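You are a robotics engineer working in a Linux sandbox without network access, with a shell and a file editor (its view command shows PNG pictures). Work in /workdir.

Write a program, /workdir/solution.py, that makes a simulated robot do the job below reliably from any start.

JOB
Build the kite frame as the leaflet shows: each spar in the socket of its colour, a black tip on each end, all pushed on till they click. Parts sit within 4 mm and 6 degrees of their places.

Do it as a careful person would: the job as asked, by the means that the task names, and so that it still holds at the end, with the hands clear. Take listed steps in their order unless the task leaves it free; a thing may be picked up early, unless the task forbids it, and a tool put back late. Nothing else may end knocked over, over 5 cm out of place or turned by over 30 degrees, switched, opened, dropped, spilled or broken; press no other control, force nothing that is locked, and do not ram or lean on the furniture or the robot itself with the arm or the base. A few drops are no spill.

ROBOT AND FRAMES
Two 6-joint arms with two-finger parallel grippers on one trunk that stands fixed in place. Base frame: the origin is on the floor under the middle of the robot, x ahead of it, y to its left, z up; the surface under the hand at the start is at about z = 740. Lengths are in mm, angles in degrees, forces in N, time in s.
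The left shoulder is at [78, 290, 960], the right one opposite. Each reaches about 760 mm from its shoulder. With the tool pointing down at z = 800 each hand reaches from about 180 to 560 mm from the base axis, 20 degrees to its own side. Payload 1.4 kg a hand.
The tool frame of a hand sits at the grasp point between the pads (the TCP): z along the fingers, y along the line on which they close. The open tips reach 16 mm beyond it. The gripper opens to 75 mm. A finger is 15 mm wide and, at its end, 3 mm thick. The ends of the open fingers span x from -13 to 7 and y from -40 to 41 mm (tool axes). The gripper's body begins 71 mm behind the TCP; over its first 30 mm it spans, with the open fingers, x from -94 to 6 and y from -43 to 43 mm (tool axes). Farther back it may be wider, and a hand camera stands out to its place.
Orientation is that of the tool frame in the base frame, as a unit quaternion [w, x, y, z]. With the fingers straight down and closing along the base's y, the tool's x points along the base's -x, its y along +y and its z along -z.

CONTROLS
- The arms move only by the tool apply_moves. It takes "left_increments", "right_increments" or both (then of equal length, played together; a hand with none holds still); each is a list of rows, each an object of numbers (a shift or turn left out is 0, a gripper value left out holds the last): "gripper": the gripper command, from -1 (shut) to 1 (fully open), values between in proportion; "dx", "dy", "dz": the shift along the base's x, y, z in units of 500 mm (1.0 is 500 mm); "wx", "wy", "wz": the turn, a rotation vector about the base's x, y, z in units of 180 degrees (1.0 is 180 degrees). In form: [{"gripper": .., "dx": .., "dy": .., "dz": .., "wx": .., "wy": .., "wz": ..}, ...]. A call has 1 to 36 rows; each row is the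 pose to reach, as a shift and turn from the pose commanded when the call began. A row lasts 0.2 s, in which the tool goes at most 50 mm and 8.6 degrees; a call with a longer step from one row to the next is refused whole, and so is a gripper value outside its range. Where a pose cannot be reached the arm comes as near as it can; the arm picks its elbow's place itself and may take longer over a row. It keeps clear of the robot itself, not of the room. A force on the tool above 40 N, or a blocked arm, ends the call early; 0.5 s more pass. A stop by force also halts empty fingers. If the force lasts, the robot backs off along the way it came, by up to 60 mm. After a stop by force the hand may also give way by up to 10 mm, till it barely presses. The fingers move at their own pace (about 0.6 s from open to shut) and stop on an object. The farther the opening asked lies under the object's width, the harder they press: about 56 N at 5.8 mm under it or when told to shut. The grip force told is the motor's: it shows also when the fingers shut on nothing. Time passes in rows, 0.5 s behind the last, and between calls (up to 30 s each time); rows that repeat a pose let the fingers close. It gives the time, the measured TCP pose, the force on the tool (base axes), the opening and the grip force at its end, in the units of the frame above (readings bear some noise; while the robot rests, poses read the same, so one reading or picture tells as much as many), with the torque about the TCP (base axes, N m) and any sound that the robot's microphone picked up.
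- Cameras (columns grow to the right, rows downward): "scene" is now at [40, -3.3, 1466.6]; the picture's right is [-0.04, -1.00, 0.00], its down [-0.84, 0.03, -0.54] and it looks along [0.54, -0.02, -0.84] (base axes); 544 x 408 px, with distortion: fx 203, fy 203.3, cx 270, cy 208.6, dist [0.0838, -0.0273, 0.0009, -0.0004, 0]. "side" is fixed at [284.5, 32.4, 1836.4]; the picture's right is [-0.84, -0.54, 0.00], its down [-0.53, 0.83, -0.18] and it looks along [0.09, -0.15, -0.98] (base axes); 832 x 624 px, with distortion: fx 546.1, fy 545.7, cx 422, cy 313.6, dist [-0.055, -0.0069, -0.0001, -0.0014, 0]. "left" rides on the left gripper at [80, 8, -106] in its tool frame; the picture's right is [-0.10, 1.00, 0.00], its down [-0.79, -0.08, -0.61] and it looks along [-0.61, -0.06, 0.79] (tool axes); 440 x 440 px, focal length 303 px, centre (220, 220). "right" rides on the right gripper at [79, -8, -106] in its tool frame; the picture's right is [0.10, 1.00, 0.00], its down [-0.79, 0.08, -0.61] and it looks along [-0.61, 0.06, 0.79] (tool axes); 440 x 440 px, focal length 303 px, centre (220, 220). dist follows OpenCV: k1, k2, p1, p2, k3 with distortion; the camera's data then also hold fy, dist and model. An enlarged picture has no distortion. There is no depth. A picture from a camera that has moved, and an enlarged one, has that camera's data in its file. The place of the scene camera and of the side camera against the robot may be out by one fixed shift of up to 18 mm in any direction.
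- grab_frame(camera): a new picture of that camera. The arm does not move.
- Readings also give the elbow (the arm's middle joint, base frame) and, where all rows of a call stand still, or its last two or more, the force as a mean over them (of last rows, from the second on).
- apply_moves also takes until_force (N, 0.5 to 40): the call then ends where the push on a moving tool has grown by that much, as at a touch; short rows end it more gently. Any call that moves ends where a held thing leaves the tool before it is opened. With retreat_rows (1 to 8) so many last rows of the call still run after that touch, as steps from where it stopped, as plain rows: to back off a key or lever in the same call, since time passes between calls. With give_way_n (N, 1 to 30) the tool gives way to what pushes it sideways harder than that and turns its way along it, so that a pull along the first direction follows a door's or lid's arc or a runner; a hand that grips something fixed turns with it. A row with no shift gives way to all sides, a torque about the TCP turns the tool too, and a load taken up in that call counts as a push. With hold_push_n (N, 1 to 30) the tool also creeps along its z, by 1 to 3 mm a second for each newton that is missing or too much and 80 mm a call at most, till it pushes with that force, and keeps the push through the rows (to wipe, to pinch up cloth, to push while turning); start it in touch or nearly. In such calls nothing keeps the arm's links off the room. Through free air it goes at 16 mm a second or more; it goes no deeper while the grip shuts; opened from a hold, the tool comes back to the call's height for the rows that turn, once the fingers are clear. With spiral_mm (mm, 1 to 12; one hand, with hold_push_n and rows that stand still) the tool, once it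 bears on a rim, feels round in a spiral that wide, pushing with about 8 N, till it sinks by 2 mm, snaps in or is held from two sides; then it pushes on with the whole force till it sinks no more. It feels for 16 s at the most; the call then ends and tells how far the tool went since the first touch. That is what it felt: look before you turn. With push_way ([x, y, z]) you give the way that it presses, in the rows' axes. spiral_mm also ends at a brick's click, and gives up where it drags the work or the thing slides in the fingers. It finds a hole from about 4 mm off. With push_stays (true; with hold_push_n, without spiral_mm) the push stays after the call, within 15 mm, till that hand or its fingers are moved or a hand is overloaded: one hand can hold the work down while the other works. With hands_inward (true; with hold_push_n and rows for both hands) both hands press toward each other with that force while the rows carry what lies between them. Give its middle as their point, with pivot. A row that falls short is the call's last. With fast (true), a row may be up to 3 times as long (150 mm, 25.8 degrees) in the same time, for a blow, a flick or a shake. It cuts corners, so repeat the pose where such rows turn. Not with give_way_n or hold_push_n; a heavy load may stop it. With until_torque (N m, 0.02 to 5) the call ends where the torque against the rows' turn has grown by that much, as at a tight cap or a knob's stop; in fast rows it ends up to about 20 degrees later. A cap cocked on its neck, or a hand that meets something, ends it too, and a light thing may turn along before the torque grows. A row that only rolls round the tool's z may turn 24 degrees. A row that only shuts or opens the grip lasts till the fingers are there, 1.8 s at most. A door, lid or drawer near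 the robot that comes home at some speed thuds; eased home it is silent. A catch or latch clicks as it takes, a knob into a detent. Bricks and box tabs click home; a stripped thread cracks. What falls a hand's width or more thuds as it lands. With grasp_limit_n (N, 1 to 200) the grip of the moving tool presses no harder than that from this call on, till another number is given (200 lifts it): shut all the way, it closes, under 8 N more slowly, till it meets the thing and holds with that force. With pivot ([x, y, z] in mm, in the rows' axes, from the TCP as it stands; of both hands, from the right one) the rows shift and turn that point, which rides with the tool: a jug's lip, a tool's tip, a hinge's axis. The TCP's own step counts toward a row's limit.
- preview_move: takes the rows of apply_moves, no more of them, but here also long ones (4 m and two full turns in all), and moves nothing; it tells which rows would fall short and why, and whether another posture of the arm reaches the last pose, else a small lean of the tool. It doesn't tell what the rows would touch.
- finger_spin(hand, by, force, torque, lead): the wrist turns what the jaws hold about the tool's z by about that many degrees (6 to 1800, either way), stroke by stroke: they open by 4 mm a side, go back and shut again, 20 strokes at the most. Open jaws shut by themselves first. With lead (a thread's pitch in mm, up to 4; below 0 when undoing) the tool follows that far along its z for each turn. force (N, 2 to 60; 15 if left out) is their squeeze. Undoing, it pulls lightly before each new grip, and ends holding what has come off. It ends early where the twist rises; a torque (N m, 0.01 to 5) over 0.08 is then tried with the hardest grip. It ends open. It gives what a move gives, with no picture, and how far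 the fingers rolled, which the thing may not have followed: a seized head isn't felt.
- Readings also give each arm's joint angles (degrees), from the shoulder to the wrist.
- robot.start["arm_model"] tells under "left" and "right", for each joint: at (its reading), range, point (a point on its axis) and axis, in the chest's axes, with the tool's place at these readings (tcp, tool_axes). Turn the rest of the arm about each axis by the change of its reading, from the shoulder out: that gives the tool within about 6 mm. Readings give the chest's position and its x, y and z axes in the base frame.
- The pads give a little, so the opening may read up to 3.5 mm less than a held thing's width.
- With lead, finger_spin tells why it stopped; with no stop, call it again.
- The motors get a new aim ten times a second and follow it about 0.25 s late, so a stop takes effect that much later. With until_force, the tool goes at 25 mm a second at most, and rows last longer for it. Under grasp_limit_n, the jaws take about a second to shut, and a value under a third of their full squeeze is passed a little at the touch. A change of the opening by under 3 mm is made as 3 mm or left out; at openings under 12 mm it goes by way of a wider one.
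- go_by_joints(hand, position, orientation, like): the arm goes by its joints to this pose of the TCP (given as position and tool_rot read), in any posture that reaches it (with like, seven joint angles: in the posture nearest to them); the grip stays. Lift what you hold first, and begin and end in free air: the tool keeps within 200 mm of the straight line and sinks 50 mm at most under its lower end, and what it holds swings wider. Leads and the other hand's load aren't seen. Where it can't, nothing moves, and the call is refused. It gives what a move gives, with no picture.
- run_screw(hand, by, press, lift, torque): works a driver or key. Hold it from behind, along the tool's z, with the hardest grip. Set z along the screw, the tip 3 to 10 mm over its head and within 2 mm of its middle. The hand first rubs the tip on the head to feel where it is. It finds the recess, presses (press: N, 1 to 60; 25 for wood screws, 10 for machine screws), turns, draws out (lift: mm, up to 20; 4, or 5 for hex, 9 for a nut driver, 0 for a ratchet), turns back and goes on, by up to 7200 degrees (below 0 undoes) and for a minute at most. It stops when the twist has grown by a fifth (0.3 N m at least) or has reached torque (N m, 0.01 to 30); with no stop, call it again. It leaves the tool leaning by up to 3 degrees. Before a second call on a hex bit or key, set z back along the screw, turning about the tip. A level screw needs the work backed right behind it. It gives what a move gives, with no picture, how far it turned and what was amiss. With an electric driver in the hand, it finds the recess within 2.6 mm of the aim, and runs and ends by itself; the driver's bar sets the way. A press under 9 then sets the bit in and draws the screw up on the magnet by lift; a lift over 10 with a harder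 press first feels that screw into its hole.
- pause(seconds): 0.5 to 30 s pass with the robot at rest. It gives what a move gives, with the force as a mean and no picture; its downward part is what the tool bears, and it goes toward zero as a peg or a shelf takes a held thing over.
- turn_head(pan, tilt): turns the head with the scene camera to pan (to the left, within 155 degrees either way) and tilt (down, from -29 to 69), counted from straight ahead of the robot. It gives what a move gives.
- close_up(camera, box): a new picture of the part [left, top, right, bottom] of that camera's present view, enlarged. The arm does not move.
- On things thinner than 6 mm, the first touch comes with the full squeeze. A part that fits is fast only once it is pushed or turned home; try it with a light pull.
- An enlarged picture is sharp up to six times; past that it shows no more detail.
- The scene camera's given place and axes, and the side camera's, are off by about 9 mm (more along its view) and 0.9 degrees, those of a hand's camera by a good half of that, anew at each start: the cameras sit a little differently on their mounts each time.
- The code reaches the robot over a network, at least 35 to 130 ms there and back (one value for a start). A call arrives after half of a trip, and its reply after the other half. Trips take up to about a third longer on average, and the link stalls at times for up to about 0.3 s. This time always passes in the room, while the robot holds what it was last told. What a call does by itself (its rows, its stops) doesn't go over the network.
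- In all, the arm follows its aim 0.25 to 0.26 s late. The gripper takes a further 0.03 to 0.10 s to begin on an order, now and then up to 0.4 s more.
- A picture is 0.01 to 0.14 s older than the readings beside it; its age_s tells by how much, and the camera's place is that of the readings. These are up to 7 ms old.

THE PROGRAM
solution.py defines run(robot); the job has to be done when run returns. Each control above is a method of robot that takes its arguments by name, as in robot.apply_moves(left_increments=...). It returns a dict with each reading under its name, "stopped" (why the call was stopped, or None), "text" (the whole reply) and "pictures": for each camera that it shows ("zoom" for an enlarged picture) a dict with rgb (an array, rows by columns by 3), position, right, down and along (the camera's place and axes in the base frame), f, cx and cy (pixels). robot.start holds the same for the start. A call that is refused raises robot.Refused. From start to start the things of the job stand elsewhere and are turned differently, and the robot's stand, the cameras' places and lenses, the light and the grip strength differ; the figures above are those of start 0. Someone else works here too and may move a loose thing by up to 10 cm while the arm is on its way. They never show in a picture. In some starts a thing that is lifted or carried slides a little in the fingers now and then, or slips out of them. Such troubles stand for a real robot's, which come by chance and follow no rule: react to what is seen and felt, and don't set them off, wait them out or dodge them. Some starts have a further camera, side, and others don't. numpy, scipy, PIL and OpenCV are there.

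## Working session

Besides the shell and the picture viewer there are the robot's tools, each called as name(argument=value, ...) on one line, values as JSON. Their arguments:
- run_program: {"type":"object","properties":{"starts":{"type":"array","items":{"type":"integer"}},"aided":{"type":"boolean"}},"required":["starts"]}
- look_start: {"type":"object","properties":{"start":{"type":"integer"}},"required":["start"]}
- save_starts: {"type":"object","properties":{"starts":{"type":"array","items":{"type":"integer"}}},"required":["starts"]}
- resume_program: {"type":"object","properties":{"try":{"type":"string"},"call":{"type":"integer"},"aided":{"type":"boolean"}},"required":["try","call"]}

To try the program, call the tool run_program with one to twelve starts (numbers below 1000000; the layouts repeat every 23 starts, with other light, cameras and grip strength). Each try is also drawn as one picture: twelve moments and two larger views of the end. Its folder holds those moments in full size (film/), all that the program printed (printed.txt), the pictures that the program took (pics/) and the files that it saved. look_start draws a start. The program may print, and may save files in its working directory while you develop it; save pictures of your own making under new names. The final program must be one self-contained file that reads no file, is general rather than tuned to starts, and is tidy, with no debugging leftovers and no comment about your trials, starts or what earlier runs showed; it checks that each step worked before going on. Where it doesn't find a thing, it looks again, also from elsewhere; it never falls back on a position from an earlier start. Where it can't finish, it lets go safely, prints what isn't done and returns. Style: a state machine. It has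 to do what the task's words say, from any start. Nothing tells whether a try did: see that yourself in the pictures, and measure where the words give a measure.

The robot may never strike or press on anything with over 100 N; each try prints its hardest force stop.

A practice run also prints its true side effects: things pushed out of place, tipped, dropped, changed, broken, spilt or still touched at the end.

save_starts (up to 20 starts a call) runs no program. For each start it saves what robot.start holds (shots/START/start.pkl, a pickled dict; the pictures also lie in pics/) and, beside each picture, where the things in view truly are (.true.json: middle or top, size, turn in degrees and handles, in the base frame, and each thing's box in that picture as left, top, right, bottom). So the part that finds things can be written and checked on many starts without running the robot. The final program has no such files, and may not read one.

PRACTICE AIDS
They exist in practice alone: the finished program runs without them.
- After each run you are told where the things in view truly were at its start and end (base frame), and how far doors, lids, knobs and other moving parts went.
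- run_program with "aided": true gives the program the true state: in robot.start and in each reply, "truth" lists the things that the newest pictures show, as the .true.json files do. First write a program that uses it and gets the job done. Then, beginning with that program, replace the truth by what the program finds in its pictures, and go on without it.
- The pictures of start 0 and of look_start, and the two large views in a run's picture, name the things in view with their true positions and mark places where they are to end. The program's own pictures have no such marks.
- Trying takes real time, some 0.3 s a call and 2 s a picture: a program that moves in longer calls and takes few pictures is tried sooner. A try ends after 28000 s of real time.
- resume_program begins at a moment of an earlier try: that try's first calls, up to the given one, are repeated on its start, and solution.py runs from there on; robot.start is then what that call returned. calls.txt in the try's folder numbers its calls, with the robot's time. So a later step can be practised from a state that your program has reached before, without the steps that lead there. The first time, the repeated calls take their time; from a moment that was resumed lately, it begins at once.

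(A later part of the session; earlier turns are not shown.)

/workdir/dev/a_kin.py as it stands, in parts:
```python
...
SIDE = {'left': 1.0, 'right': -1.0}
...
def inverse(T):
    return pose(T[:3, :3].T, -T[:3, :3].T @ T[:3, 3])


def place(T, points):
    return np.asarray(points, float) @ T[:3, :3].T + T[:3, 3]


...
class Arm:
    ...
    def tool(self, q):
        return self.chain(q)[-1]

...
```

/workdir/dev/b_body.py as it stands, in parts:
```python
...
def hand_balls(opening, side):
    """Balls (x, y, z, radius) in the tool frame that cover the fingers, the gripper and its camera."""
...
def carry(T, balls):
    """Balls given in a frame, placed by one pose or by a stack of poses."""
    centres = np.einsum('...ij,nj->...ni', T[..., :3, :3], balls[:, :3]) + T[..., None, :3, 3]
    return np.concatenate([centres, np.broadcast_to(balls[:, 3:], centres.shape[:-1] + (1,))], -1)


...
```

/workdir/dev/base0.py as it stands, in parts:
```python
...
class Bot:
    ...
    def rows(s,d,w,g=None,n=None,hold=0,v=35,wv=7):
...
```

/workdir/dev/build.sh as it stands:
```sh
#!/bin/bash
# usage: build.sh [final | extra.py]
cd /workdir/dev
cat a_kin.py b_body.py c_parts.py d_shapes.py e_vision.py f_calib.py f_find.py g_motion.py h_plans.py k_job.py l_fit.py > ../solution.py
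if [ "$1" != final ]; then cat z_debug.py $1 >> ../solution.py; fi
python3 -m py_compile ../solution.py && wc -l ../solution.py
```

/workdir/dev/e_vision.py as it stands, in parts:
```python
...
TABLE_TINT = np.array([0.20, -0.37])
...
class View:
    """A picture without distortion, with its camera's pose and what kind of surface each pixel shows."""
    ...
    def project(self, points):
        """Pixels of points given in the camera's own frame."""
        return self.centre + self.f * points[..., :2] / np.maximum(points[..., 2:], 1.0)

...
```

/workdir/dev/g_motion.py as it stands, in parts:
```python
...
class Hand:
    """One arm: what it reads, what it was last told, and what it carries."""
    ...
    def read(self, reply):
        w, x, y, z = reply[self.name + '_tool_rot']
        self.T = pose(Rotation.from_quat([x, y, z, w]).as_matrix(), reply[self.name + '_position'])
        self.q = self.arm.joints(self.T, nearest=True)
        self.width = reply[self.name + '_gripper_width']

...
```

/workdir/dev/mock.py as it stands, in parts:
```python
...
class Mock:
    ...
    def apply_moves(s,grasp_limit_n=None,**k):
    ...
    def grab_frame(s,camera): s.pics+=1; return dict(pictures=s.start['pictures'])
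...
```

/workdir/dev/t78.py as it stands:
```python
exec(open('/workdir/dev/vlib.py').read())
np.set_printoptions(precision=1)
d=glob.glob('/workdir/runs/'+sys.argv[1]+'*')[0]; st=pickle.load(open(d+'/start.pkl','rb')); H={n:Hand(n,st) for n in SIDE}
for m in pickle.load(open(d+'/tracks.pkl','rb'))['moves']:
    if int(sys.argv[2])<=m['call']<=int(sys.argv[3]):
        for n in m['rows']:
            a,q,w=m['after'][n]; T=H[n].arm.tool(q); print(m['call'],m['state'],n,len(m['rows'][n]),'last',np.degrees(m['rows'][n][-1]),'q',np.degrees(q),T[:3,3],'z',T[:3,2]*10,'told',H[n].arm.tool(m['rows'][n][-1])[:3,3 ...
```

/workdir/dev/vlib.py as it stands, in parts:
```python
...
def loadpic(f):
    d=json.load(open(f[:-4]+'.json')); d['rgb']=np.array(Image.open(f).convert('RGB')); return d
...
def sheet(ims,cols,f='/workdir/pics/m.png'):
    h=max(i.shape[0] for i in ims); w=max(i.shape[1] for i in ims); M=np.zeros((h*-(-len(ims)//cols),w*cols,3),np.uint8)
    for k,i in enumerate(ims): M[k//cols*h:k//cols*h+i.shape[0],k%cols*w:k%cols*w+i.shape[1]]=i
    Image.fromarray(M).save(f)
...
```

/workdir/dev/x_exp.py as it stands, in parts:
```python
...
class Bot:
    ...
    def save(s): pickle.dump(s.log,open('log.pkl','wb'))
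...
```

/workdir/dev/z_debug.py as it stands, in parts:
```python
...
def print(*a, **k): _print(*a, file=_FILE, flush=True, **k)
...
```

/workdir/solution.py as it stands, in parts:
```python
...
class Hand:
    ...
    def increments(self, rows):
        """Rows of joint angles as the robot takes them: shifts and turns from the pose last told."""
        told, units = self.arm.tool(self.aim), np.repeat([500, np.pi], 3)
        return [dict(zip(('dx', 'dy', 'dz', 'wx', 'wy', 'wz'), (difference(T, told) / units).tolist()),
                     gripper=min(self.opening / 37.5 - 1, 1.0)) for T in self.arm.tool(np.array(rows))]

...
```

View /workdir/runs/038_start192/film.png

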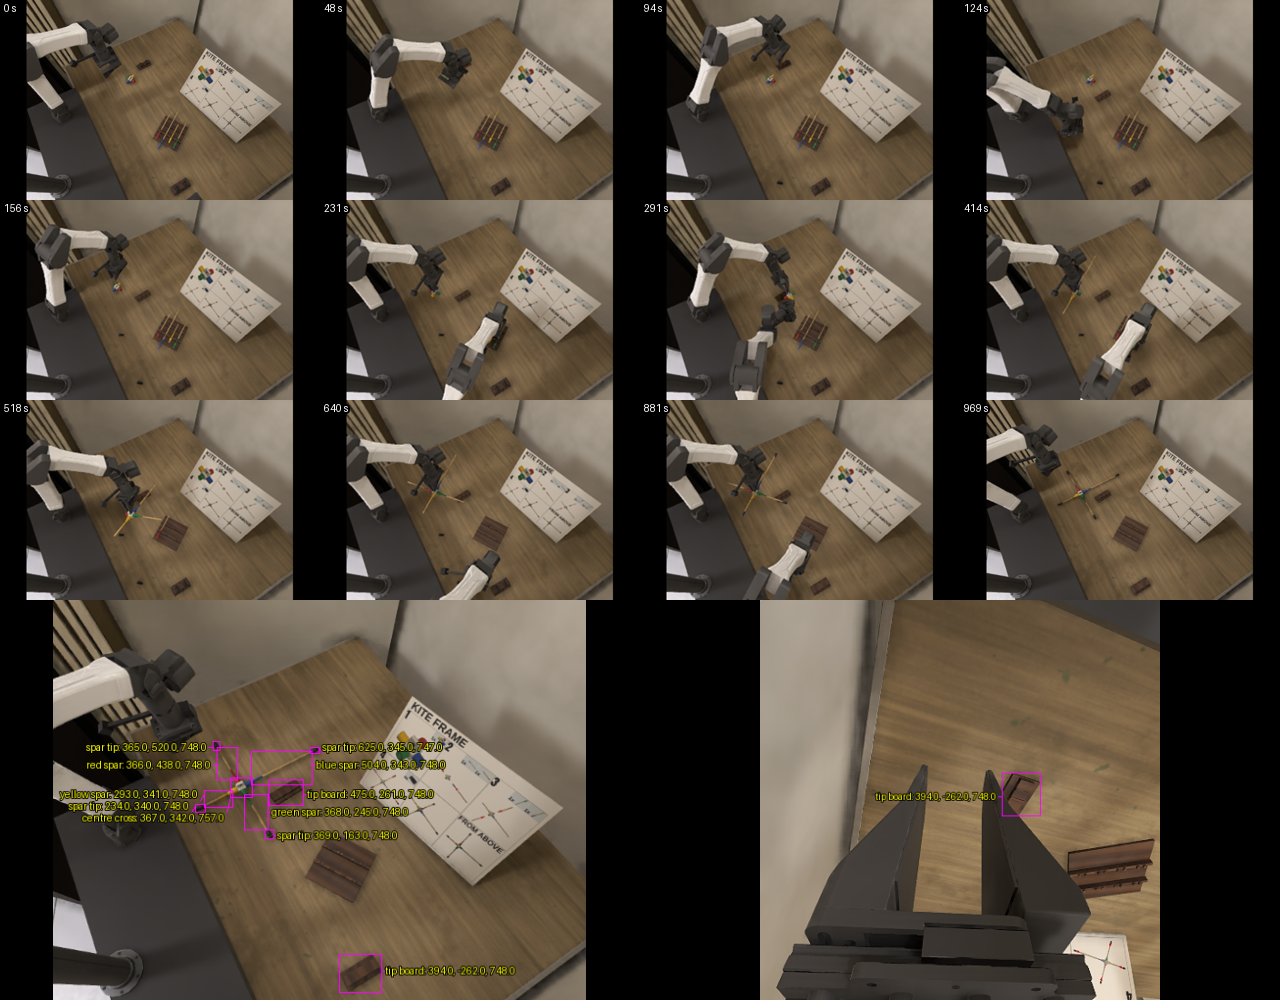

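```bash
cd /workdir/dev; export OMP_NUM_THREADS=1; sed -n 1,75p ../runs/038_start192/log.txt | sed -n 9,75p | cut -c1-150; python3 t78.py 038_start192 29 64 | cut -c1-230; ls ../runs/038_start192/pics | head -70 | tr '\n' ' '; ls ../runs/038_start192/film; sed -n 25,66p ../runs/038_start192/calls.txt | cut -c1-160
```

```text
[23 t=46] inspect cross [443.  365.8 755. ] 
    at [456.1 404.3 749.4] axis [-9.1 -4.   0.7] support 0.94
[26 t=48] inspect tip [594.  430.2 755. ] 
    at [605.7 455.5 746.6] axis [-0.2 10.   0.1] support 0.88
[29 t=55] plan tip [605.7 455.5 746.6] 
    grasp (array([-0. , -4.7, -8.8]), 25.0) 1.0s
[29 t=55] pick tip [605.7 455.5 746.6] left
      v10 tip 0.92 d [-2.2 39.1  3.3] a 2.3
      v10 tip 0.55 d [12.   9.2 -4.9] a 5.5
      v11 tip 0.82 d [-0.5 -5.  -2. ] a 0.9
      v11 tip 0.48 d [ 9.1  2.6 -0. ] a 4.6
    width 25.5
[37 t=75] lay   left
    laid tip [ 249.2 -129.2  747. ] [ 7.1 -7.1  0. ]
[44 t=89] inspect tip [550.1 429.2 755. ] 
    at [607.9 454.8 747.4] axis [-0.  10.  -0.2] support 0.94
[47 t=94] plan tip [607.9 454.8 747.4] 
    grasp (array([ 1.6, -3.4, -9.3]), 25.666666666666668) 0.9s
[47 t=94] pick tip [607.9 454.8 747.4] left
      v13 tip 0.90 d [ 1.7 -3.7  1.2] a 1.3
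      v13 tip 0.34 d [-22.5  27.5 -23.1] a 7.1
      v14 tip 0.88 d [ 1.2 -6.2  2.1] a 0.5
      v14 tip 0.50 d [7.6 8.3 0.8] a 6.5
      v15 tip 0.88 d [-0.1 -2.3  0.9] a 0.4
      v15 tip 0.47 d [9.  1.2 1.8] a 5.8
    width 25.0
[57 t=118] lay   left
    laid tip [271.3 133.5 747. ] [ 8.7 -5.   0. ]
[64 t=132] plan cross [456.1 404.3 749.4] 
    grasp (array([-1.7,  0. , -9.8]), 7.0) 0.6s
[64 t=132] pick cross [456.1 404.3 749.4] left
      v16 cross 0.97 d [ 3.5  7.3 -1.5] a 1.0
      v17 cross 0.00 d [-0.2  0.2  0.1] a 0.1
pick: the cross does not lie as expected
[69 t=144] recover   
[69 t=144] inspect cross [455.8 396.5 747.6] 
    at [354.2 377.7 760.5] axis [-9.2 -3.8  1.1] support 0.87
[72 t=146] plan cross [354.2 377.7 760.5] 
    grasp (array([  0.,   0., -10.]), 7.0) 0.6s
[72 t=146] pick cross [354.2 377.7 760.5] left
      v19 cross 0.94 d [-5.6 -6.  -5.6] a 0.9
      v20 cross 0.93 d [-6.1  0.9 -0.5] a 0.2
      v21 cross 0.89 d [0.1 0.8 0.7] a 0.2
    width 7.0
[82 t=170] lay   left
    laid cross [280. 300. 754.] [-2.6 -9.7  0. ]
[89 t=182] plan cross [280. 300. 754.] 
    grasp working 0.0s
[89 t=182] pick cross [280. 300. 754.] left
      v22 cross 0.89 d [-11.5  -8.2  -6.3] a 0.6
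      v23 cross 0.82 d [2.4 6.5 1.7] a 0.8
      v24 cross 0.83 d [-0.2 -0.7  1.6] a 0.3
    width 7.0
[99 t=204] inspect yellow [462.4 -79.3 755. ] 
    at [477.4 -46.2 770.4] axis [ 8.6  5.  -0.4] support 0.82
[103 t=211] plan yellow [477.4 -46.2 770.4] 
    grasp (array([ 3.4,  0. , -9.4]), 4.8) 0.7s
[103 t=211] pick yellow [477.4 -46.2 770.4] right
      v26 yellow 0.90 d [-5.8  5.7  3.9] a 2.1
      v27 yellow 0.88 d [ 2.6  0.6 -6.6] a 1.1
      v28 yellow 0.80 d [ 0.6 -0.6 -2.4] a 1.5
    width 4.4
[114 t=235] lay   right
    laid yellow [ 520.  -287.   744.8] [ -0. -10.   0.]
[121 t=248] plan yellow [ 520.  -287.   744.8] 
    grasp working 0.0s
[121 t=248] pick yellow [ 520.  -287.   744.8] right
29 pick left 12 last [18.2 46.8 73.1 33.   7.6 15.2] q [18.  46.8 72.9 33.3  7.3 15.1] [563.5 453.6 838.1] z [ 4.7  0.2 -8.8] told [563.2 454.1 837.2] 42.1
31 pick left 13 last [19.3 49.7 81.2 22.8 10.3 17. ] q [19.2 49.8 80.9 23.1 10.  16.9] [551.4 454.  782.4] z [ 4.7 -0.2 -8.8] told [551.3 453.6 781.8] 42.1
33 pick left 12 last [18.2 55.4 76.4 21.5  9.1 15.9] q [18.4 55.5 76.3 21.6  9.1 15.9] [567.4 453.6 757.6] z [ 4.7 -0.1 -8.8] told [568.1 452.  758. ] 42.1
34 pick left 2 last [18.2 55.4 76.4 21.5  9.1 15.9] q [18.4 55.5 76.3 21.6  9.1 15.9] [567.4 453.6 757.6] z [ 4.7 -0.1 -8.8] told [568.1 452.  758. ] 25.5
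35 pick left 3 last [18.  53.8 75.8 23.6  8.9 15.8] q [18.3 54.6 76.4 23.   9.  15.8] [564.7 451.8 763.3] z [ 4.6 -0.1 -8.9] told [568.8 450.7 772.8] 25.5
36 pick left 3 last [18.  50.4 73.7 29.1  8.9 15.8] q [18.2 51.1 74.5 28.9  9.  15.8] [563.  450.7 797.1] z [ 4.5 -0.2 -8.9] told [568.8 450.7 807.1] 25.5
39 lay left 29 last [-61.3  46.2  79.8  45.5  26.8  71.8] q [-61.2  45.9  79.9  45.7  26.7  71.6] [ 251.  -126.2  808.6] z [-3.3 -3.3 -8.8] told [ 250.6 -127.3  806.9] 25.5
40 lay left 3 last [-61.3  50.   81.9  39.7  26.9  72. ] q [-61.3  49.5  81.5  40.2  26.6  71.5] [ 252.2 -128.8  775.6] z [-3.3 -3.4 -8.8] told [ 251.1 -127.6  770.6] 25.5
41 lay left 12 last [-61.3  52.1  82.6  36.8  26.9  72. ] q [-61.4  51.7  82.5  36.7  26.9  71.8] [ 251.5 -130.2  755.7] z [-3.3 -3.4 -8.8] told [ 251.  -127.5  751.6] 25.5
42 lay left 2 last [-61.3  52.1  82.6  36.8  26.9  72. ] q [-61.3  51.6  82.7  35.4  26.7  72. ] [ 254.8 -134.1  756.4] z [-3.2 -3.6 -8.8] told [ 251.  -127.5  751.6] 43.4
43 lay left 7 last [-59.8  44.5  78.8  49.   27.1  73.6] q [-60.2  45.3  79.6  48.5  26.7  73.3] [ 255.7 -115.9  813.7] z [-3.4 -3.1 -8.9] told [ 259.5 -119.4  823.7] 43.4
44 inspect left 20 last [14.7 54.4 46.7 68.9  0.1  0.2] q [14.6 53.7 47.8 68.2  0.5  0.6] [529.2 421.5 882.1] z [ 1.8  0.4 -9.8] told [529.2 422.8 881.5] 74.9
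47 pick left 13 last [12.6 55.8 54.7 47.9 -3.9 15. ] q [12.6 56.4 54.6 48.1 -4.  14.7] [577.8 438.9 835.7] z [ 3.3  1.5 -9.3] told [579.3 438.9 840.4] 42.1
49 pick left 14 last [12.8 66.7 46.6 44.4 -4.9 15.8] q [12.8 66.1 48.4 43.5 -4.7 15.9] [599.3 449.1 782.5] z [ 3.4  1.6 -9.2] told [603.  450.3 786.4] 42.1
51 pick left 11 last [12.9 69.8 39.8 48.1 -4.8 16.1] q [12.8 69.6 40.4 47.5 -4.8 16.2] [610.3 452.1 787.9] z [ 3.5  1.7 -9.2] told [610.2 452.4 788.7] 42.1
53 pick left 12 last [13.  77.8 29.1 51.1 -4.9 15.8] q [13.  77.2 30.5 50.6 -5.  15.8] [616.9 456.  763.5] z [ 3.4  1.7 -9.3] told [619.1 456.1 764.6] 42.1
54 pick left 2 last [13.  77.8 29.1 51.1 -4.9 15.8] q [12.9 78.3 28.6 51.4 -5.1 15.7] [618.8 455.7 763.1] z [ 3.4  1.7 -9.2] told [619.1 456.1 764.6] 25.0
55 pick left 3 last [13.  77.7 26.4 53.8 -4.8 15.8] q [13.  80.7 23.5 56.4 -5.  15.8] [611.4 453.7 761.3] z [ 3.   1.6 -9.4] told [620.1 455.8 778. ] 25.0
56 pick left 3 last [12.9 65.4 44.1 48.4 -4.8 15.8] q [12.8 64.3 45.  46.7 -5.1 15.7] [607.3 451.8 815.2] z [ 3.8  1.8 -9.1] told [601.6 450.6 808.1] 25.0
59 lay left 26 last [-35.2   4.7 142.4  20.8  19.1  84.7] q [-35.2   4.7 142.6  20.7  19.   84.5] [274.5 133.2 808.4] z [-0.3 -3.8 -9.3] told [275.2 132.4 809.2] 25.0
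60 lay left 3 last [-35.1  11.9 146.1  10.1  19.1  84.8] q [-35.1  11.5 146.2  10.   19.   84.4] [272.7 134.7 774. ] z [-0.2 -3.8 -9.2] told [272.2 134.6 772.7] 25.0
61 lay left 12 last [-35.1  16.7 147.1   4.3  19.1  84.8] q [-35.3  16.9 147.1   4.4  19.1  84.6] [271.1 134.8 752.5] z [-0.3 -3.8 -9.3] told [272.2 134.6 753.5] 25.0
62 lay left 2 last [-35.1  16.7 147.1   4.3  19.1  84.8] q [-35.2  16.6 147.1   3.5  19.   84.8] [275.2 132.2 754.5] z [-0.2 -3.9 -9.2] told [272.2 134.6 753.5] 42.9
63 lay left 7 last [-33.1  -0.1 142.   26.9  19.5  86.9] q [-33.2   0.3 143.1  25.9  19.1  86.9] [269.5 147.  821.6] z [-0.3 -3.7 -9.3] told [272.7 144.3 827.2] 42.9
64 pick left 29 last [ 12.9  38.7  81.7  54.2  -4.7 -10.2] q [ 13.   39.   81.8  54.1  -4.7 -10.2] [454.1 397.2 848.1] z [ 0.7  1.  -9.9] told [454.8 396.2 850.2] 26.0
000_left.json 000_left.png 000_right.json 000_right.png 000_scene.json 000_scene.png 000_side.json 000_side.png 003_zoom.json 003_zoom.png 004_zoom.json 004_zoom.png 005_zoom.json 005_zoom.png 006_zoom.json 006_zoom.png 007_zoom.json 007_zoom.png 008_zoom.json 008_zoom.png 009_zoom.json 009_zoom.png 010_zoom.json 010_zoom.png 011_zoom.json 011_zoom.png 012_zoom.json 012_zoom.png 013_zoom.json 013_zoom.png 014_zoom.json 014_zoom.png 015_zoom.json 015_zoom.png 017_zoom.json 017_zoom.png 018_zoom.json 018_zoom.png 021_left.json 021_left.png 025_right.json 025_right.png 029_left.json 029_left.png 030_zoom.json 030_zoom.png 033_left.json 033_left.png 034_zoom.json 034_zoom.png 037_zoom.json 037_zoom.png 039_zoom.json 039_zoom.png 045_zoom.json 045_zoom.png 046_zoom.json 046_zoom.png 056_left.json 056_left.png 057_zoom.json 057_zoom.png 060_zoom.json 060_zoom.png 062_zoom.json 062_zoom.png 065_zoom.json 065_zoom.png 071_zoom.json 071_zoom.png 00_0s.png
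01_48s.png
02_94s.png
03_124s.png
04_156s.png
05_231s.png
06_291s.png
07_414s.png
08_518s.png
09_640s.png
10_881s.png
11_969s.png
25 47.8 s grab_frame
26 47.9 s close_up
27 55.1 s apply_moves
28 55.2 s grab_frame
29 55.3 s close_up
30 64.0 s apply_moves
31 64.1 s close_up
32 67.9 s apply_moves
33 68.0 s close_up
34 71.4 s apply_moves
35 72.6 s apply_moves
36 73.8 s apply_moves
37 74.9 s apply_moves
38 75.0 s close_up
39 75.2 s close_up
40 82.0 s apply_moves
41 83.2 s apply_moves
42 86.2 s apply_moves
43 87.3 s apply_moves
44 89.3 s apply_moves
45 94.0 s apply_moves
46 94.1 s grab_frame
47 94.2 s close_up
48 103.2 s apply_moves
49 103.3 s close_up
50 107.2 s apply_moves
51 107.2 s close_up
52 110.5 s apply_moves
53 110.6 s close_up
54 114.1 s apply_moves
55 115.2 s apply_moves
56 116.4 s apply_moves
57 117.8 s apply_moves
58 117.9 s close_up
59 118.1 s close_up
60 124.4 s apply_moves
61 125.6 s apply_moves
62 128.6 s apply_moves
63 129.7 s apply_moves
64 131.7 s apply_moves
65 138.7 s apply_moves
66 138.8 s close_up
```

```bash
cd /workdir/runs/038_start192; ls pics | grep png | sed -n 30,45p | tr '\n' ' '; python3 - <<'E'
from PIL import Image
fs=['pics/056_left.png','pics/057_zoom.png','pics/060_zoom.png','pics/062_zoom.png','pics/065_zoom.png','pics/071_zoom.png','pics/072_zoom.png','film/02_94s.png','film/03_124s.png']
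M=Image.new('RGB',(1500,1300))
for k,f in enumerate(fs):
    try: im=Image.open(f).convert('RGB'); print(f,im.size)
    except Exception as e: print(e); continue
    im.thumbnail((500,430)); M.paste(im,(k%3*500,k//3*433))
M.save('/workdir/pics/m.png')
E
```

```text
056_left.png 057_zoom.png 060_zoom.png 062_zoom.png 065_zoom.png 071_zoom.png 072_zoom.png 082_zoom.png 084_zoom.png 088_left.png 089_zoom.png 092_zoom.png 094_zoom.png 096_zoom.png 102_zoom.png 103_zoom.png pics/056_left.png (440, 440)
pics/057_zoom.png (440, 440)
pics/060_zoom.png (440, 440)
pics/062_zoom.png (440, 440)
pics/065_zoom.png (440, 440)
pics/071_zoom.png (544, 410)
pics/072_zoom.png (832, 627)
film/02_94s.png (640, 400)
film/03_124s.png (640, 400)
```

View /workdir/pics/m.png

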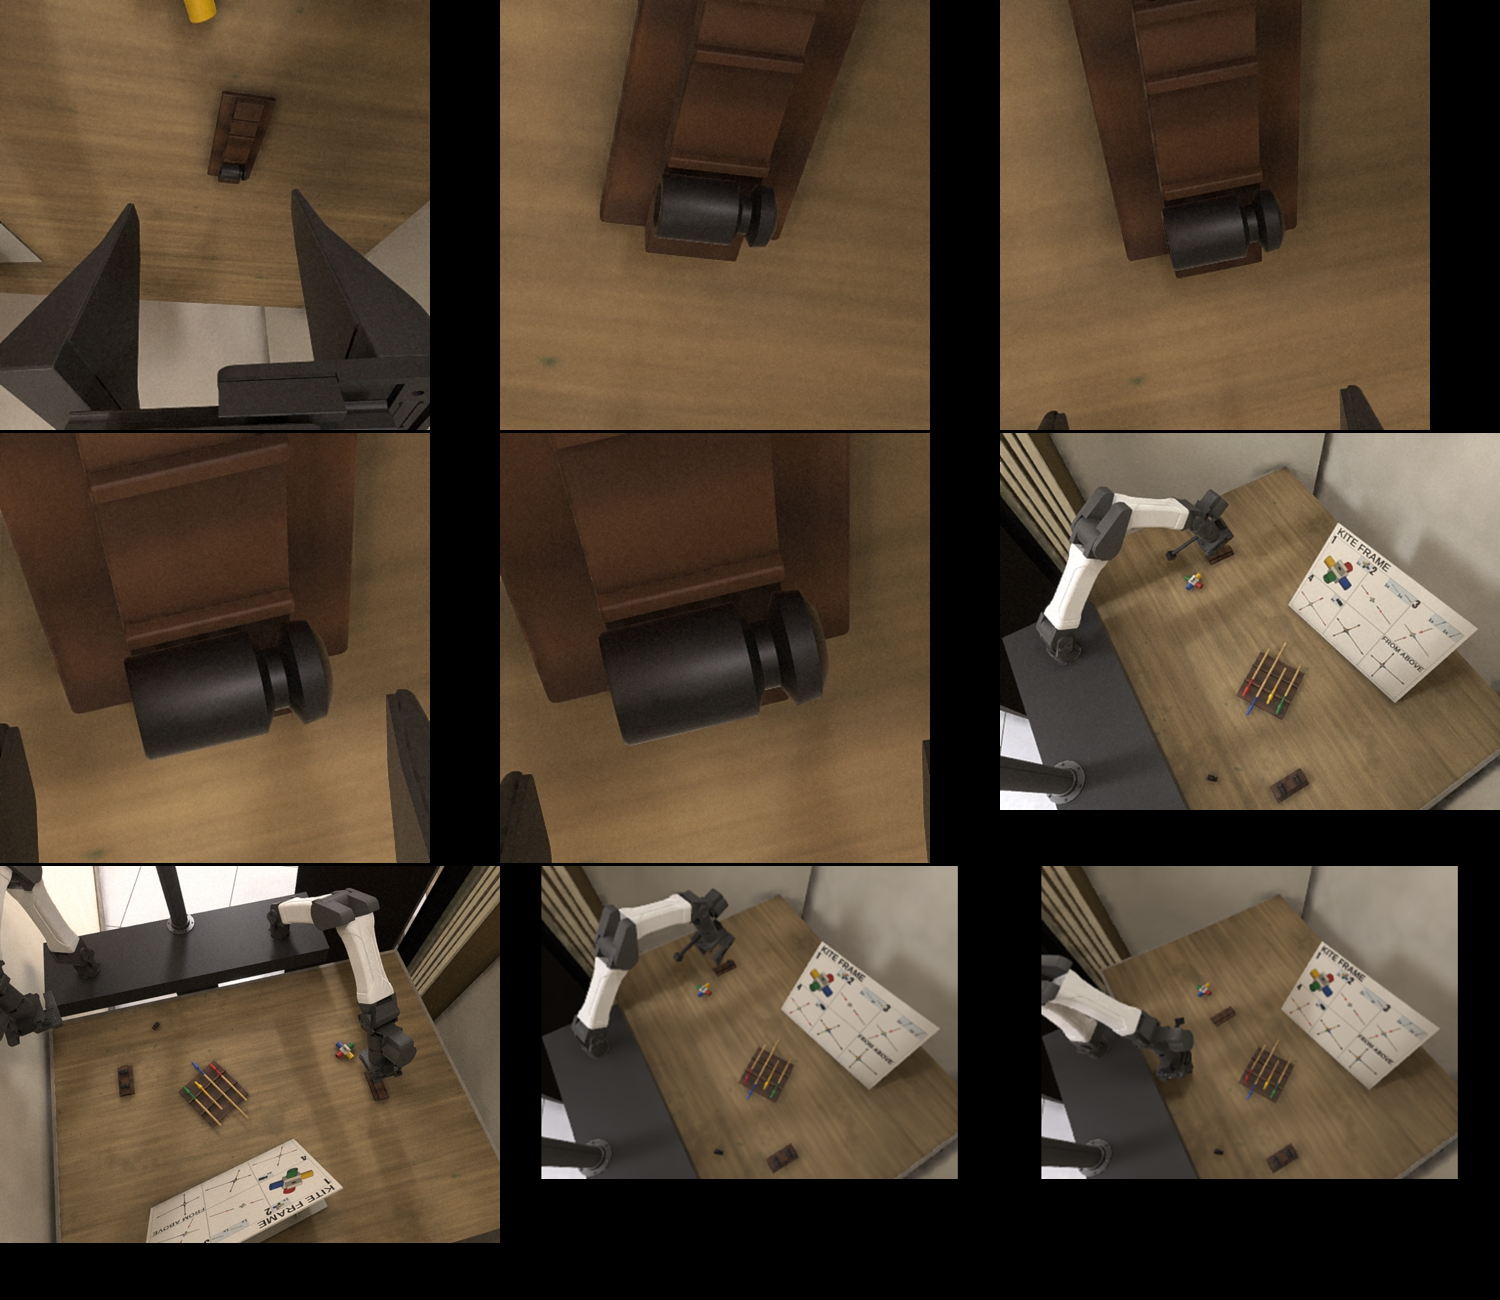

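```bash
cd /workdir/dev; export OMP_NUM_THREADS=1; cat > t81.py <<'E'
exec(open('/workdir/dev/vlib.py').read())
np.set_printoptions(precision=1)
d='/workdir/runs/038_start192'; st=pickle.load(open(d+'/start.pkl','rb')); H={n:Hand(n,st) for n in SIDE}
for m in pickle.load(open(d+'/tracks.pkl','rb'))['moves']:
    if m['call']==59:
        for q in m['rows']['left'][:17]:
            T=H['left'].arm.tool(q); b=carry(T,hand_balls(25,1)); print(T[:3,3],'yaw %.0f'%np.degrees(np.arctan2(T[1,1],T[0,1])),'low %.0f'%(b[:,2]-b[:,3]).min())
ims=[]
for f,box in (('045',None),('071',None),('046',None),('072',None)):
    p=loadpic(d+f'/pics/{f}_zoom.png'); v=View(p,TABLE_TINT)
    c=v.project(place(inverse(v.T),np.array([[591,459,748.]])))[0].astype(int)
    r=40 if v.size[0]<600 else 70
    im=np.pad(p['rgb'],((r,r),(r,r),(0,0)))[c[1]:c[1]+2*r,c[0]:c[0]+2*r]
    ims.append(cv2.resize(((im/255)**.6*255).astype(np.uint8),(600,600),interpolation=cv2.INTER_CUBIC))
sheet(ims,2)
E
python3 t81.py
```

```text
[598.6 419.1 812.9] yaw 82 low 794
[592.6 388.  817.2] yaw 75 low 799
[583.7 357.7 821. ] yaw 67 low 803
[572.  328.5 824.3] yaw 59 low 806
[557.6 300.5 826.9] yaw 52 low 809
[540.6 274.1 829. ] yaw 44 low 811
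[521.3 249.4 830.3] yaw 36 low 812
[499.7 226.6 831. ] yaw 29 low 813
[476.2 206.  830.9] yaw 21 low 813
[450.9 187.6 830.1] yaw 14 low 812
[424.  171.7 828.5] yaw 6 low 810
[395.8 158.4 826.1] yaw -1 low 808
[366.5 147.8 823. ] yaw -8 low 805
[336.5 139.9 819.2] yaw -16 low 801
[306.  134.7 814.6] yaw -23 low 796
[275.2 132.4 809.2] yaw -30 low 791
[283.7 126.7 809.8] yaw -31 low 792
```

View /workdir/pics/m.png

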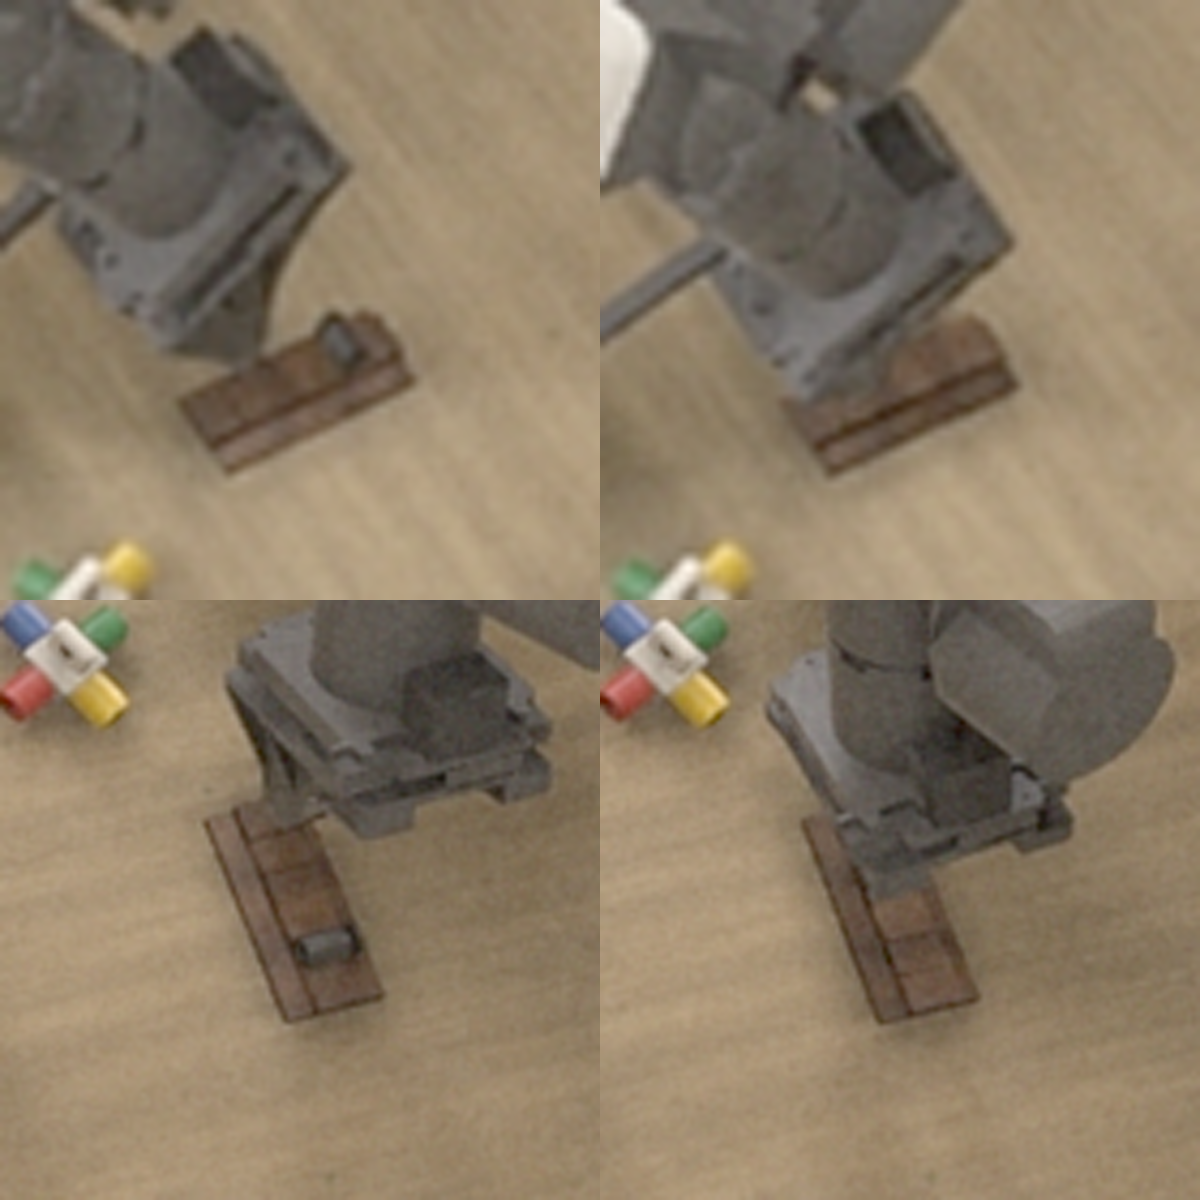

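```bash
cd /workdir/dev; export OMP_NUM_THREADS=1; cp ../solution.py bak/solution_038_debug.py; cat > x_r.py <<'E'

import glob
def run(robot):
    d = '/workdir/runs/038_start192'
    st = pickle.load(open(d + '/start.pkl', 'rb')); h = Hand('left', st)
    m = [m for m in pickle.load(open(d + '/tracks.pkl', 'rb'))['moves'] if m['call'] == 59][0]
    h.aim = m['before']['left'][0]; h.opening = 0; rows = m['rows']['left']
    def show(r):
        z = robot.grab_frame(camera='side')
        _print(r.get('time'), r.get('left_position'), r.get('left_joint angles'), r.get('left_ft_force'), r.get('left_gripper_width'), [(t.get('name'), t.get('middle')) for t in z.get('truth', []) if 'board' in str(t.get('name')) and t['middle'][1] > 0])
    show(robot.start)
    for k in range(0, 16, 2):
        r = robot.apply_moves(left_increments=h.increments(rows[k:k + 2])); h.aim = rows[k + 1]
        show(r)
E
./build.sh x_r.py; python3 -c "
import json,glob
print(json.dumps(json.load(open(glob.glob('/workdir/shots/*/pics/*side.true.json')[0])))[:600])"
```

```text
1814 ../solution.py
{"time_s": 0.0, "things": [{"name": "centre cross", "centre": [472.0, 199.0, 757.0], "size": [64.0, 64.0, 34.0], "yaw": 151.0, "tilt": 0, "foot_top_z": [740.0, 774.0], "box": [464, 233, 499, 267]}, {"name": "yellow spar", "centre": [629.0, -189.0, 759.0], "size": [10.0, 10.0, 116.0], "yaw": -67.0, "tilt": 90, "foot_top_z": [753.0, 765.0], "box": [387, 457, 454, 478]}, {"name": "spar tip", "centre": [682.0, 425.0, 761.0], "size": [14.0, 14.0, 26.0], "yaw": -38.0, "tilt": 90, "foot_top_z": [753.0, 769.0], "box": [635, 217, 651, 227]}, {"name": "blue spar", "centre": [624.0, -154.0, 759.0], "size
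```

resume_program(try="038_start192", call=59, aided=true)

```text
start 192: the program crashed; ended at 118 s after 1 calls; force stops 0; side effects: kf tip2 is still touched; picture: runs/039_start192/film.png
truly, at the start (base frame, mm): centre cross middle [464.0, 402.0, 757.0], turned -155.0 degrees; yellow spar middle [505.0, -33.0, 759.0], turned -59.0 degrees; spar tip middle [570.0, 460.0, 761.0], turned 0.0 degrees; blue spar middle [495.0, 1.0, 759.0], turned -59.0 degrees; spar tip middle [374.0, -262.0, 761.0], turned -2.0 degrees; red spar middle [478.0, 30.0, 759.0], turned -59.0 degrees; spar tip middle [614.0, 460.0, 761.0], turned 0.0 degrees; green spar middle [530.0, -57.0, 759.0], turned -59.0 degrees; spar tip middle [418.0, -264.0, 761.0], turned -2.0 degrees; tip board middle [395.0, -264.0, 748.0], turned -92.0 degrees; tip board middle [591.0, 459.0, 748.0], turned -89.0 degrees
truly, at the end (base frame, mm): centre cross middle [464.0, 402.0, 757.0], turned -155.0 degrees; yellow spar middle [505.0, -33.0, 759.0], turned -59.0 degrees; spar tip middle [236.0, -151.0, 747.0], turned -135.0 degrees; blue spar middle [495.0, 1.0, 759.0], turned -59.0 degrees; spar tip middle [374.0, -262.0, 761.0], turned -2.0 degrees; red spar middle [478.0, 30.0, 759.0], turned -59.0 degrees; spar tip middle [567.0, 446.0, 782.0], turned 3.0 degrees; green spar middle [530.0, -57.0, 759.0], turned -59.0 degrees; spar tip middle [418.0, -264.0, 761.0], turned -2.0 degrees; tip board middle [591.0, 457.0, 748.0], turned -91.0 degrees; tip board middle [395.0, -264.0, 748.0], turned -92.0 degrees
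Traceback (most recent call last):
  File "solution.py", line 1811, in run
    show(robot.start)
    ~~~~^^^^^^^^^^^^^
  File "solution.py", line 1810, in show
    _print(r.get('time'), r.get('left_position'), r.get('left_joint angles'), r.get('left_ft_force'), r.get('left_gripper_width'), [(t.get('name'), t.get('middle')) for t in z.get('truth', []) if 'board' in str(t.get('name')) and t['middle'][1] > 0])
                                                                                                                                                                                                                                      ~^^^^^^^^^^
KeyError: 'middle'
```

```bash
cd /workdir/dev; export OMP_NUM_THREADS=1; sed -i "s/\[(t.get('name'), t.get('middle')) for t in z.get('truth', \[\]) if 'board' in str(t.get('name')) and t\['middle'\]\[1\] > 0\]/[(t['name'][-5:], t['centre']) for t in z.get('truth', []) if 'tip' in t['name'] and t['centre'][1] > 0]/" x_r.py; sed -i "s/    show(robot.start)/    show(robot.start)\n    for _ in range(3): show(robot.pause(seconds=0.5))/" x_r.py; ./build.sh x_r.py
```

```text
1815 ../solution.py
```

resume_program(try="038_start192", call=59, aided=true)

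```text
start 192: the program ran to its end; ended at 131 s after 23 calls; force stops 0; side effects: kf tip2 is still touched; picture: runs/040_start192/film.png
truly, at the start (base frame, mm): centre cross middle [464.0, 402.0, 757.0], turned -155.0 degrees; yellow spar middle [505.0, -33.0, 759.0], turned -59.0 degrees; spar tip middle [570.0, 460.0, 761.0], turned 0.0 degrees; blue spar middle [495.0, 1.0, 759.0], turned -59.0 degrees; spar tip middle [374.0, -262.0, 761.0], turned -2.0 degrees; red spar middle [478.0, 30.0, 759.0], turned -59.0 degrees; spar tip middle [614.0, 460.0, 761.0], turned 0.0 degrees; green spar middle [530.0, -57.0, 759.0], turned -59.0 degrees; spar tip middle [418.0, -264.0, 761.0], turned -2.0 degrees; tip board middle [395.0, -264.0, 748.0], turned -92.0 degrees; tip board middle [591.0, 459.0, 748.0], turned -89.0 degrees
truly, at the end (base frame, mm): centre cross middle [464.0, 402.0, 757.0], turned -155.0 degrees; yellow spar middle [505.0, -33.0, 759.0], turned -59.0 degrees; spar tip middle [236.0, -151.0, 747.0], turned -135.0 degrees; blue spar middle [495.0, 1.0, 759.0], turned -59.0 degrees; spar tip middle [374.0, -262.0, 761.0], turned -2.0 degrees; red spar middle [478.0, 30.0, 759.0], turned -59.0 degrees; spar tip middle [270.0, 105.0, 806.0], turned -148.0 degrees; green spar middle [530.0, -57.0, 759.0], turned -59.0 degrees; spar tip middle [418.0, -264.0, 761.0], turned -2.0 degrees; spar rest middle [496.0, -18.0, 750.0], turned -59.0 degrees; tip board middle [395.0, -264.0, 748.0], turned -92.0 degrees
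118.1 [607.1, 451.9, 818.2] [-12.8, 63.8, 0.0, 45.4, 46.6, 95.1, -15.7] [-14.1, -2.8, -0.3] 25.0 [('r tip', [567.0, 446.0, 783.0]), ('board', [591.0, 457.0, 748.0])]
119.3 [602.4, 450.8, 811.9] [-12.8, 64.3, 0.0, 45.5, 47.4, 95.1, -15.7] [-14.7, -2.8, -0.9] 25.0 [('r tip', [565.0, 445.0, 767.0]), ('board', [591.0, 457.0, 748.0])]
120.5 [602.0, 450.7, 812.0] [-12.8, 64.3, 0.0, 45.4, 47.6, 95.1, -15.7] [-14.6, -2.1, -0.1] 25.0 [('r tip', [602.0, 455.0, 804.0]), ('board', [591.0, 457.0, 748.0])]
121.7 [604.1, 451.0, 814.3] [-12.8, 64.3, 0.0, 44.9, 47.6, 95.1, -15.7] [-13.5, -2.9, 0.4] 25.0 [('r tip', [611.0, 457.0, 814.0]), ('board', [591.0, 457.0, 748.0])]
122.9 [586.8, 392.0, 801.9] [-7.3, 59.4, 0.0, 56.4, 45.2, 92.3, -24.2] [-6.8, -1.3, -2.3] 25.0 [('r tip', [592.0, 392.0, 795.0]), ('board', [591.0, 457.0, 748.0])]
123.9 [568.7, 333.0, 815.7] [-1.3, 51.1, 0.0, 68.8, 41.6, 89.2, -32.8] [11.2, 0.8, -0.9] 25.0 [('r tip', [580.0, 329.0, 814.0]), ('board', [591.0, 457.0, 748.0])]
125.0 [539.5, 276.7, 825.6] [4.9, 43.1, 0.0, 80.8, 38.3, 86.2, -41.0] [7.9, 0.9, -0.3] 25.0 [('r tip', [550.0, 267.0, 824.0]), ('board', [591.0, 457.0, 748.0])]
126.3 [498.8, 228.4, 827.2] [11.0, 35.7, 0.0, 92.8, 35.1, 83.3, -49.6] [8.2, -0.1, 0.1] 25.0 [('r tip', [506.0, 215.0, 825.0]), ('board', [591.0, 457.0, 748.0])]
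127.4 [449.6, 189.9, 825.6] [17.1, 27.9, 0.0, 106.0, 30.6, 80.5, -58.0] [6.7, -2.1, -0.9] 25.0 [('r tip', [454.0, 172.0, 823.0]), ('board', [591.0, 457.0, 748.0])]
128.5 [397.3, 159.6, 823.3] [23.0, 20.9, 0.0, 117.0, 28.2, 77.3, -66.6] [4.6, -1.1, 0.3] 25.0 [('r tip', [398.0, 138.0, 821.0]), ('board', [591.0, 457.0, 748.0])]
129.5 [338.8, 142.3, 816.2] [28.8, 13.2, 0.0, 129.7, 24.3, 74.3, -75.7] [2.6, -0.7, -1.1] 25.0 [('r tip', [335.0, 118.0, 814.0]), ('board', [591.0, 457.0, 748.0])]
130.6 [277.8, 131.4, 808.1] [35.4, 5.8, 0.0, 141.5, 20.9, 71.5, -83.7] [4.5, -1.3, -1.6] 25.0 [('r tip', [270.0, 105.0, 806.0])]
```

```bash
cd /workdir/dev; export OMP_NUM_THREADS=1; cat > t82.py <<'E'
exec(open('/workdir/dev/vlib.py').read())
np.set_printoptions(precision=1)
rec=[]
for d in sorted(glob.glob('/workdir/runs/03[3578]_*')):
    try: mv=pickle.load(open(d+'/tracks.pkl','rb'))['moves']
    except Exception as e: continue
    for m in mv:
        if 'after' not in m or m['state'] in('press','insert','align','release'): continue
        for n,rows in m['rows'].items():
            a,q,w=m['after'][n]; rec.append((d[-12:],m['call'],m['state'],n,len(rows),np.degrees(rows[-1]),np.degrees(q-rows[-1]),w))
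pickle.dump(rec,open('/tmp/rec.pkl','wb'))
Q=np.array([r[5] for r in rec]); E=np.array([r[6] for r in rec])
for lo,hi in ((20,26),(26,32),(32,38),(38,45),(45,55),(55,70),(70,180)):
    k=(Q[:,2]>=lo)&(Q[:,2]<hi); print(lo,hi,k.sum(),'q1 err pct',np.percentile(E[k,1],[1,50,99]),'q2',np.percentile(E[k,2],[1,50,99]),'q3',np.percentile(E[k,3],[1,50,99]))
for r in rec:
    if r[5][2]<50 and (r[6][1]>1.8 or r[6][2]<-2): print(r)
E
python3 t82.py | cut -c1-220 | head -50
```

```text
20 26 19 q1 err pct [-1.5 -0.3  0.9] q2 [-1.6 -0.1  1.7] q3 [-1.2  0.2  1. ]
26 32 12 q1 err pct [-1.5  0.1  2.8] q2 [-3.1 -0.6  2.7] q3 [-1.2  0.4  2.5]
32 38 50 q1 err pct [-11.3  -0.2   5. ] q2 [-9.5  0.6 22.6] q3 [-17.7  -0.4   6.8]
38 45 202 q1 err pct [-7.5 -0.   1.4] q2 [-1.6  0.3 13.4] q3 [-9.7 -0.2  1.1]
45 55 675 q1 err pct [-3.6  0.1  1.8] q2 [-1.7  0.2  8.7] q3 [-8.5 -0.1  1.3]
55 70 1495 q1 err pct [-3.6  0.1  1.4] q2 [-1.3  0.2  6.7] q3 [-6.1 -0.1  1.1]
70 180 8360 q1 err pct [-2.3  0.1  1.3] q2 [-1.2 -0.   3.5] q3 [-4.1  0.   2.6]
('035_start159', 347, 'inspect', 'right', 9, array([-2.4, 59.4, 36.9, 73.8,  0. ,  0. ]), array([ -0.4,   8.5, -18. ,  12.5,  -0. ,   0.5]), 75.0)
('037_start176', 403, 'pick', 'right', 3, array([-9. , 61.5, 49.4, 49.7,  4.6, 14. ]), array([ 0.2,  2. , -1.1,  0.5,  0.1,  0. ]), 25.3)
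('037_start179', 401, 'inspect', 'right', 11, array([-2.6, 63.1, 31.3, 65. , -0.2,  0. ]), array([-0. ,  0.1, -3.1,  1.1, -0.2, -0.1]), 74.5)
('038_start188', 242, 'pick', 'right', 3, array([38.5, 62.6, 47. , 61.1,  4.3, 24.5]), array([ 0. ,  1.8, -0.7,  0.2, -0.1, -0.2]), 4.3)
('038_start188', 308, 'pick', 'right', 4, array([ 54.2,  60.4,  46.2,  74.1, -10. ,  84.2]), array([ 0.1,  1.9, -0.7,  0.1,  0.1,  0.2]), 29.6)
('038_start190', 412, 'inspect', 'right', 9, array([-14.9,  62.2,  30.5,  76.7,  -0. ,  -0. ]), array([ 0.1,  1.1, -2.6,  0.9,  0.1, -0.4]), 74.4)
('038_start192', 55, 'pick', 'left', 3, array([13. , 77.7, 26.4, 53.8, -4.8, 15.8]), array([-0. ,  3.1, -2.9,  2.6, -0.2, -0.1]), 25.0)
```

```bash
cd /workdir/runs/040_start192; ls pics | grep png | tr '\n' ' '; cd /workdir/dev; cat > t83.py <<'E'
exec(open('/workdir/dev/vlib.py').read())
ims=[]
for f in sorted(glob.glob('/workdir/runs/040_start192/pics/*side.png'))[-12:][:6]:
    p=loadpic(f); v=View(p,TABLE_TINT)
    c=v.project(place(inverse(v.T),np.array([[520,430,860.]])))[0].astype(int); r=130
    im=np.pad(p['rgb'],((r,r),(r,r),(0,0)))[c[1]:c[1]+2*r,c[0]:c[0]+2*r]
    ims.append(cv2.resize(((im/255)**.6*255).astype(np.uint8),(480,480),interpolation=cv2.INTER_CUBIC))
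sheet(ims,3)
E
python3 t83.py
```

```text
074_zoom.png 075_side.png 077_side.png 079_side.png 081_side.png 083_side.png 085_side.png 088_side.png 090_side.png 092_side.png 094_side.png 096_side.png 098_side.png 
```

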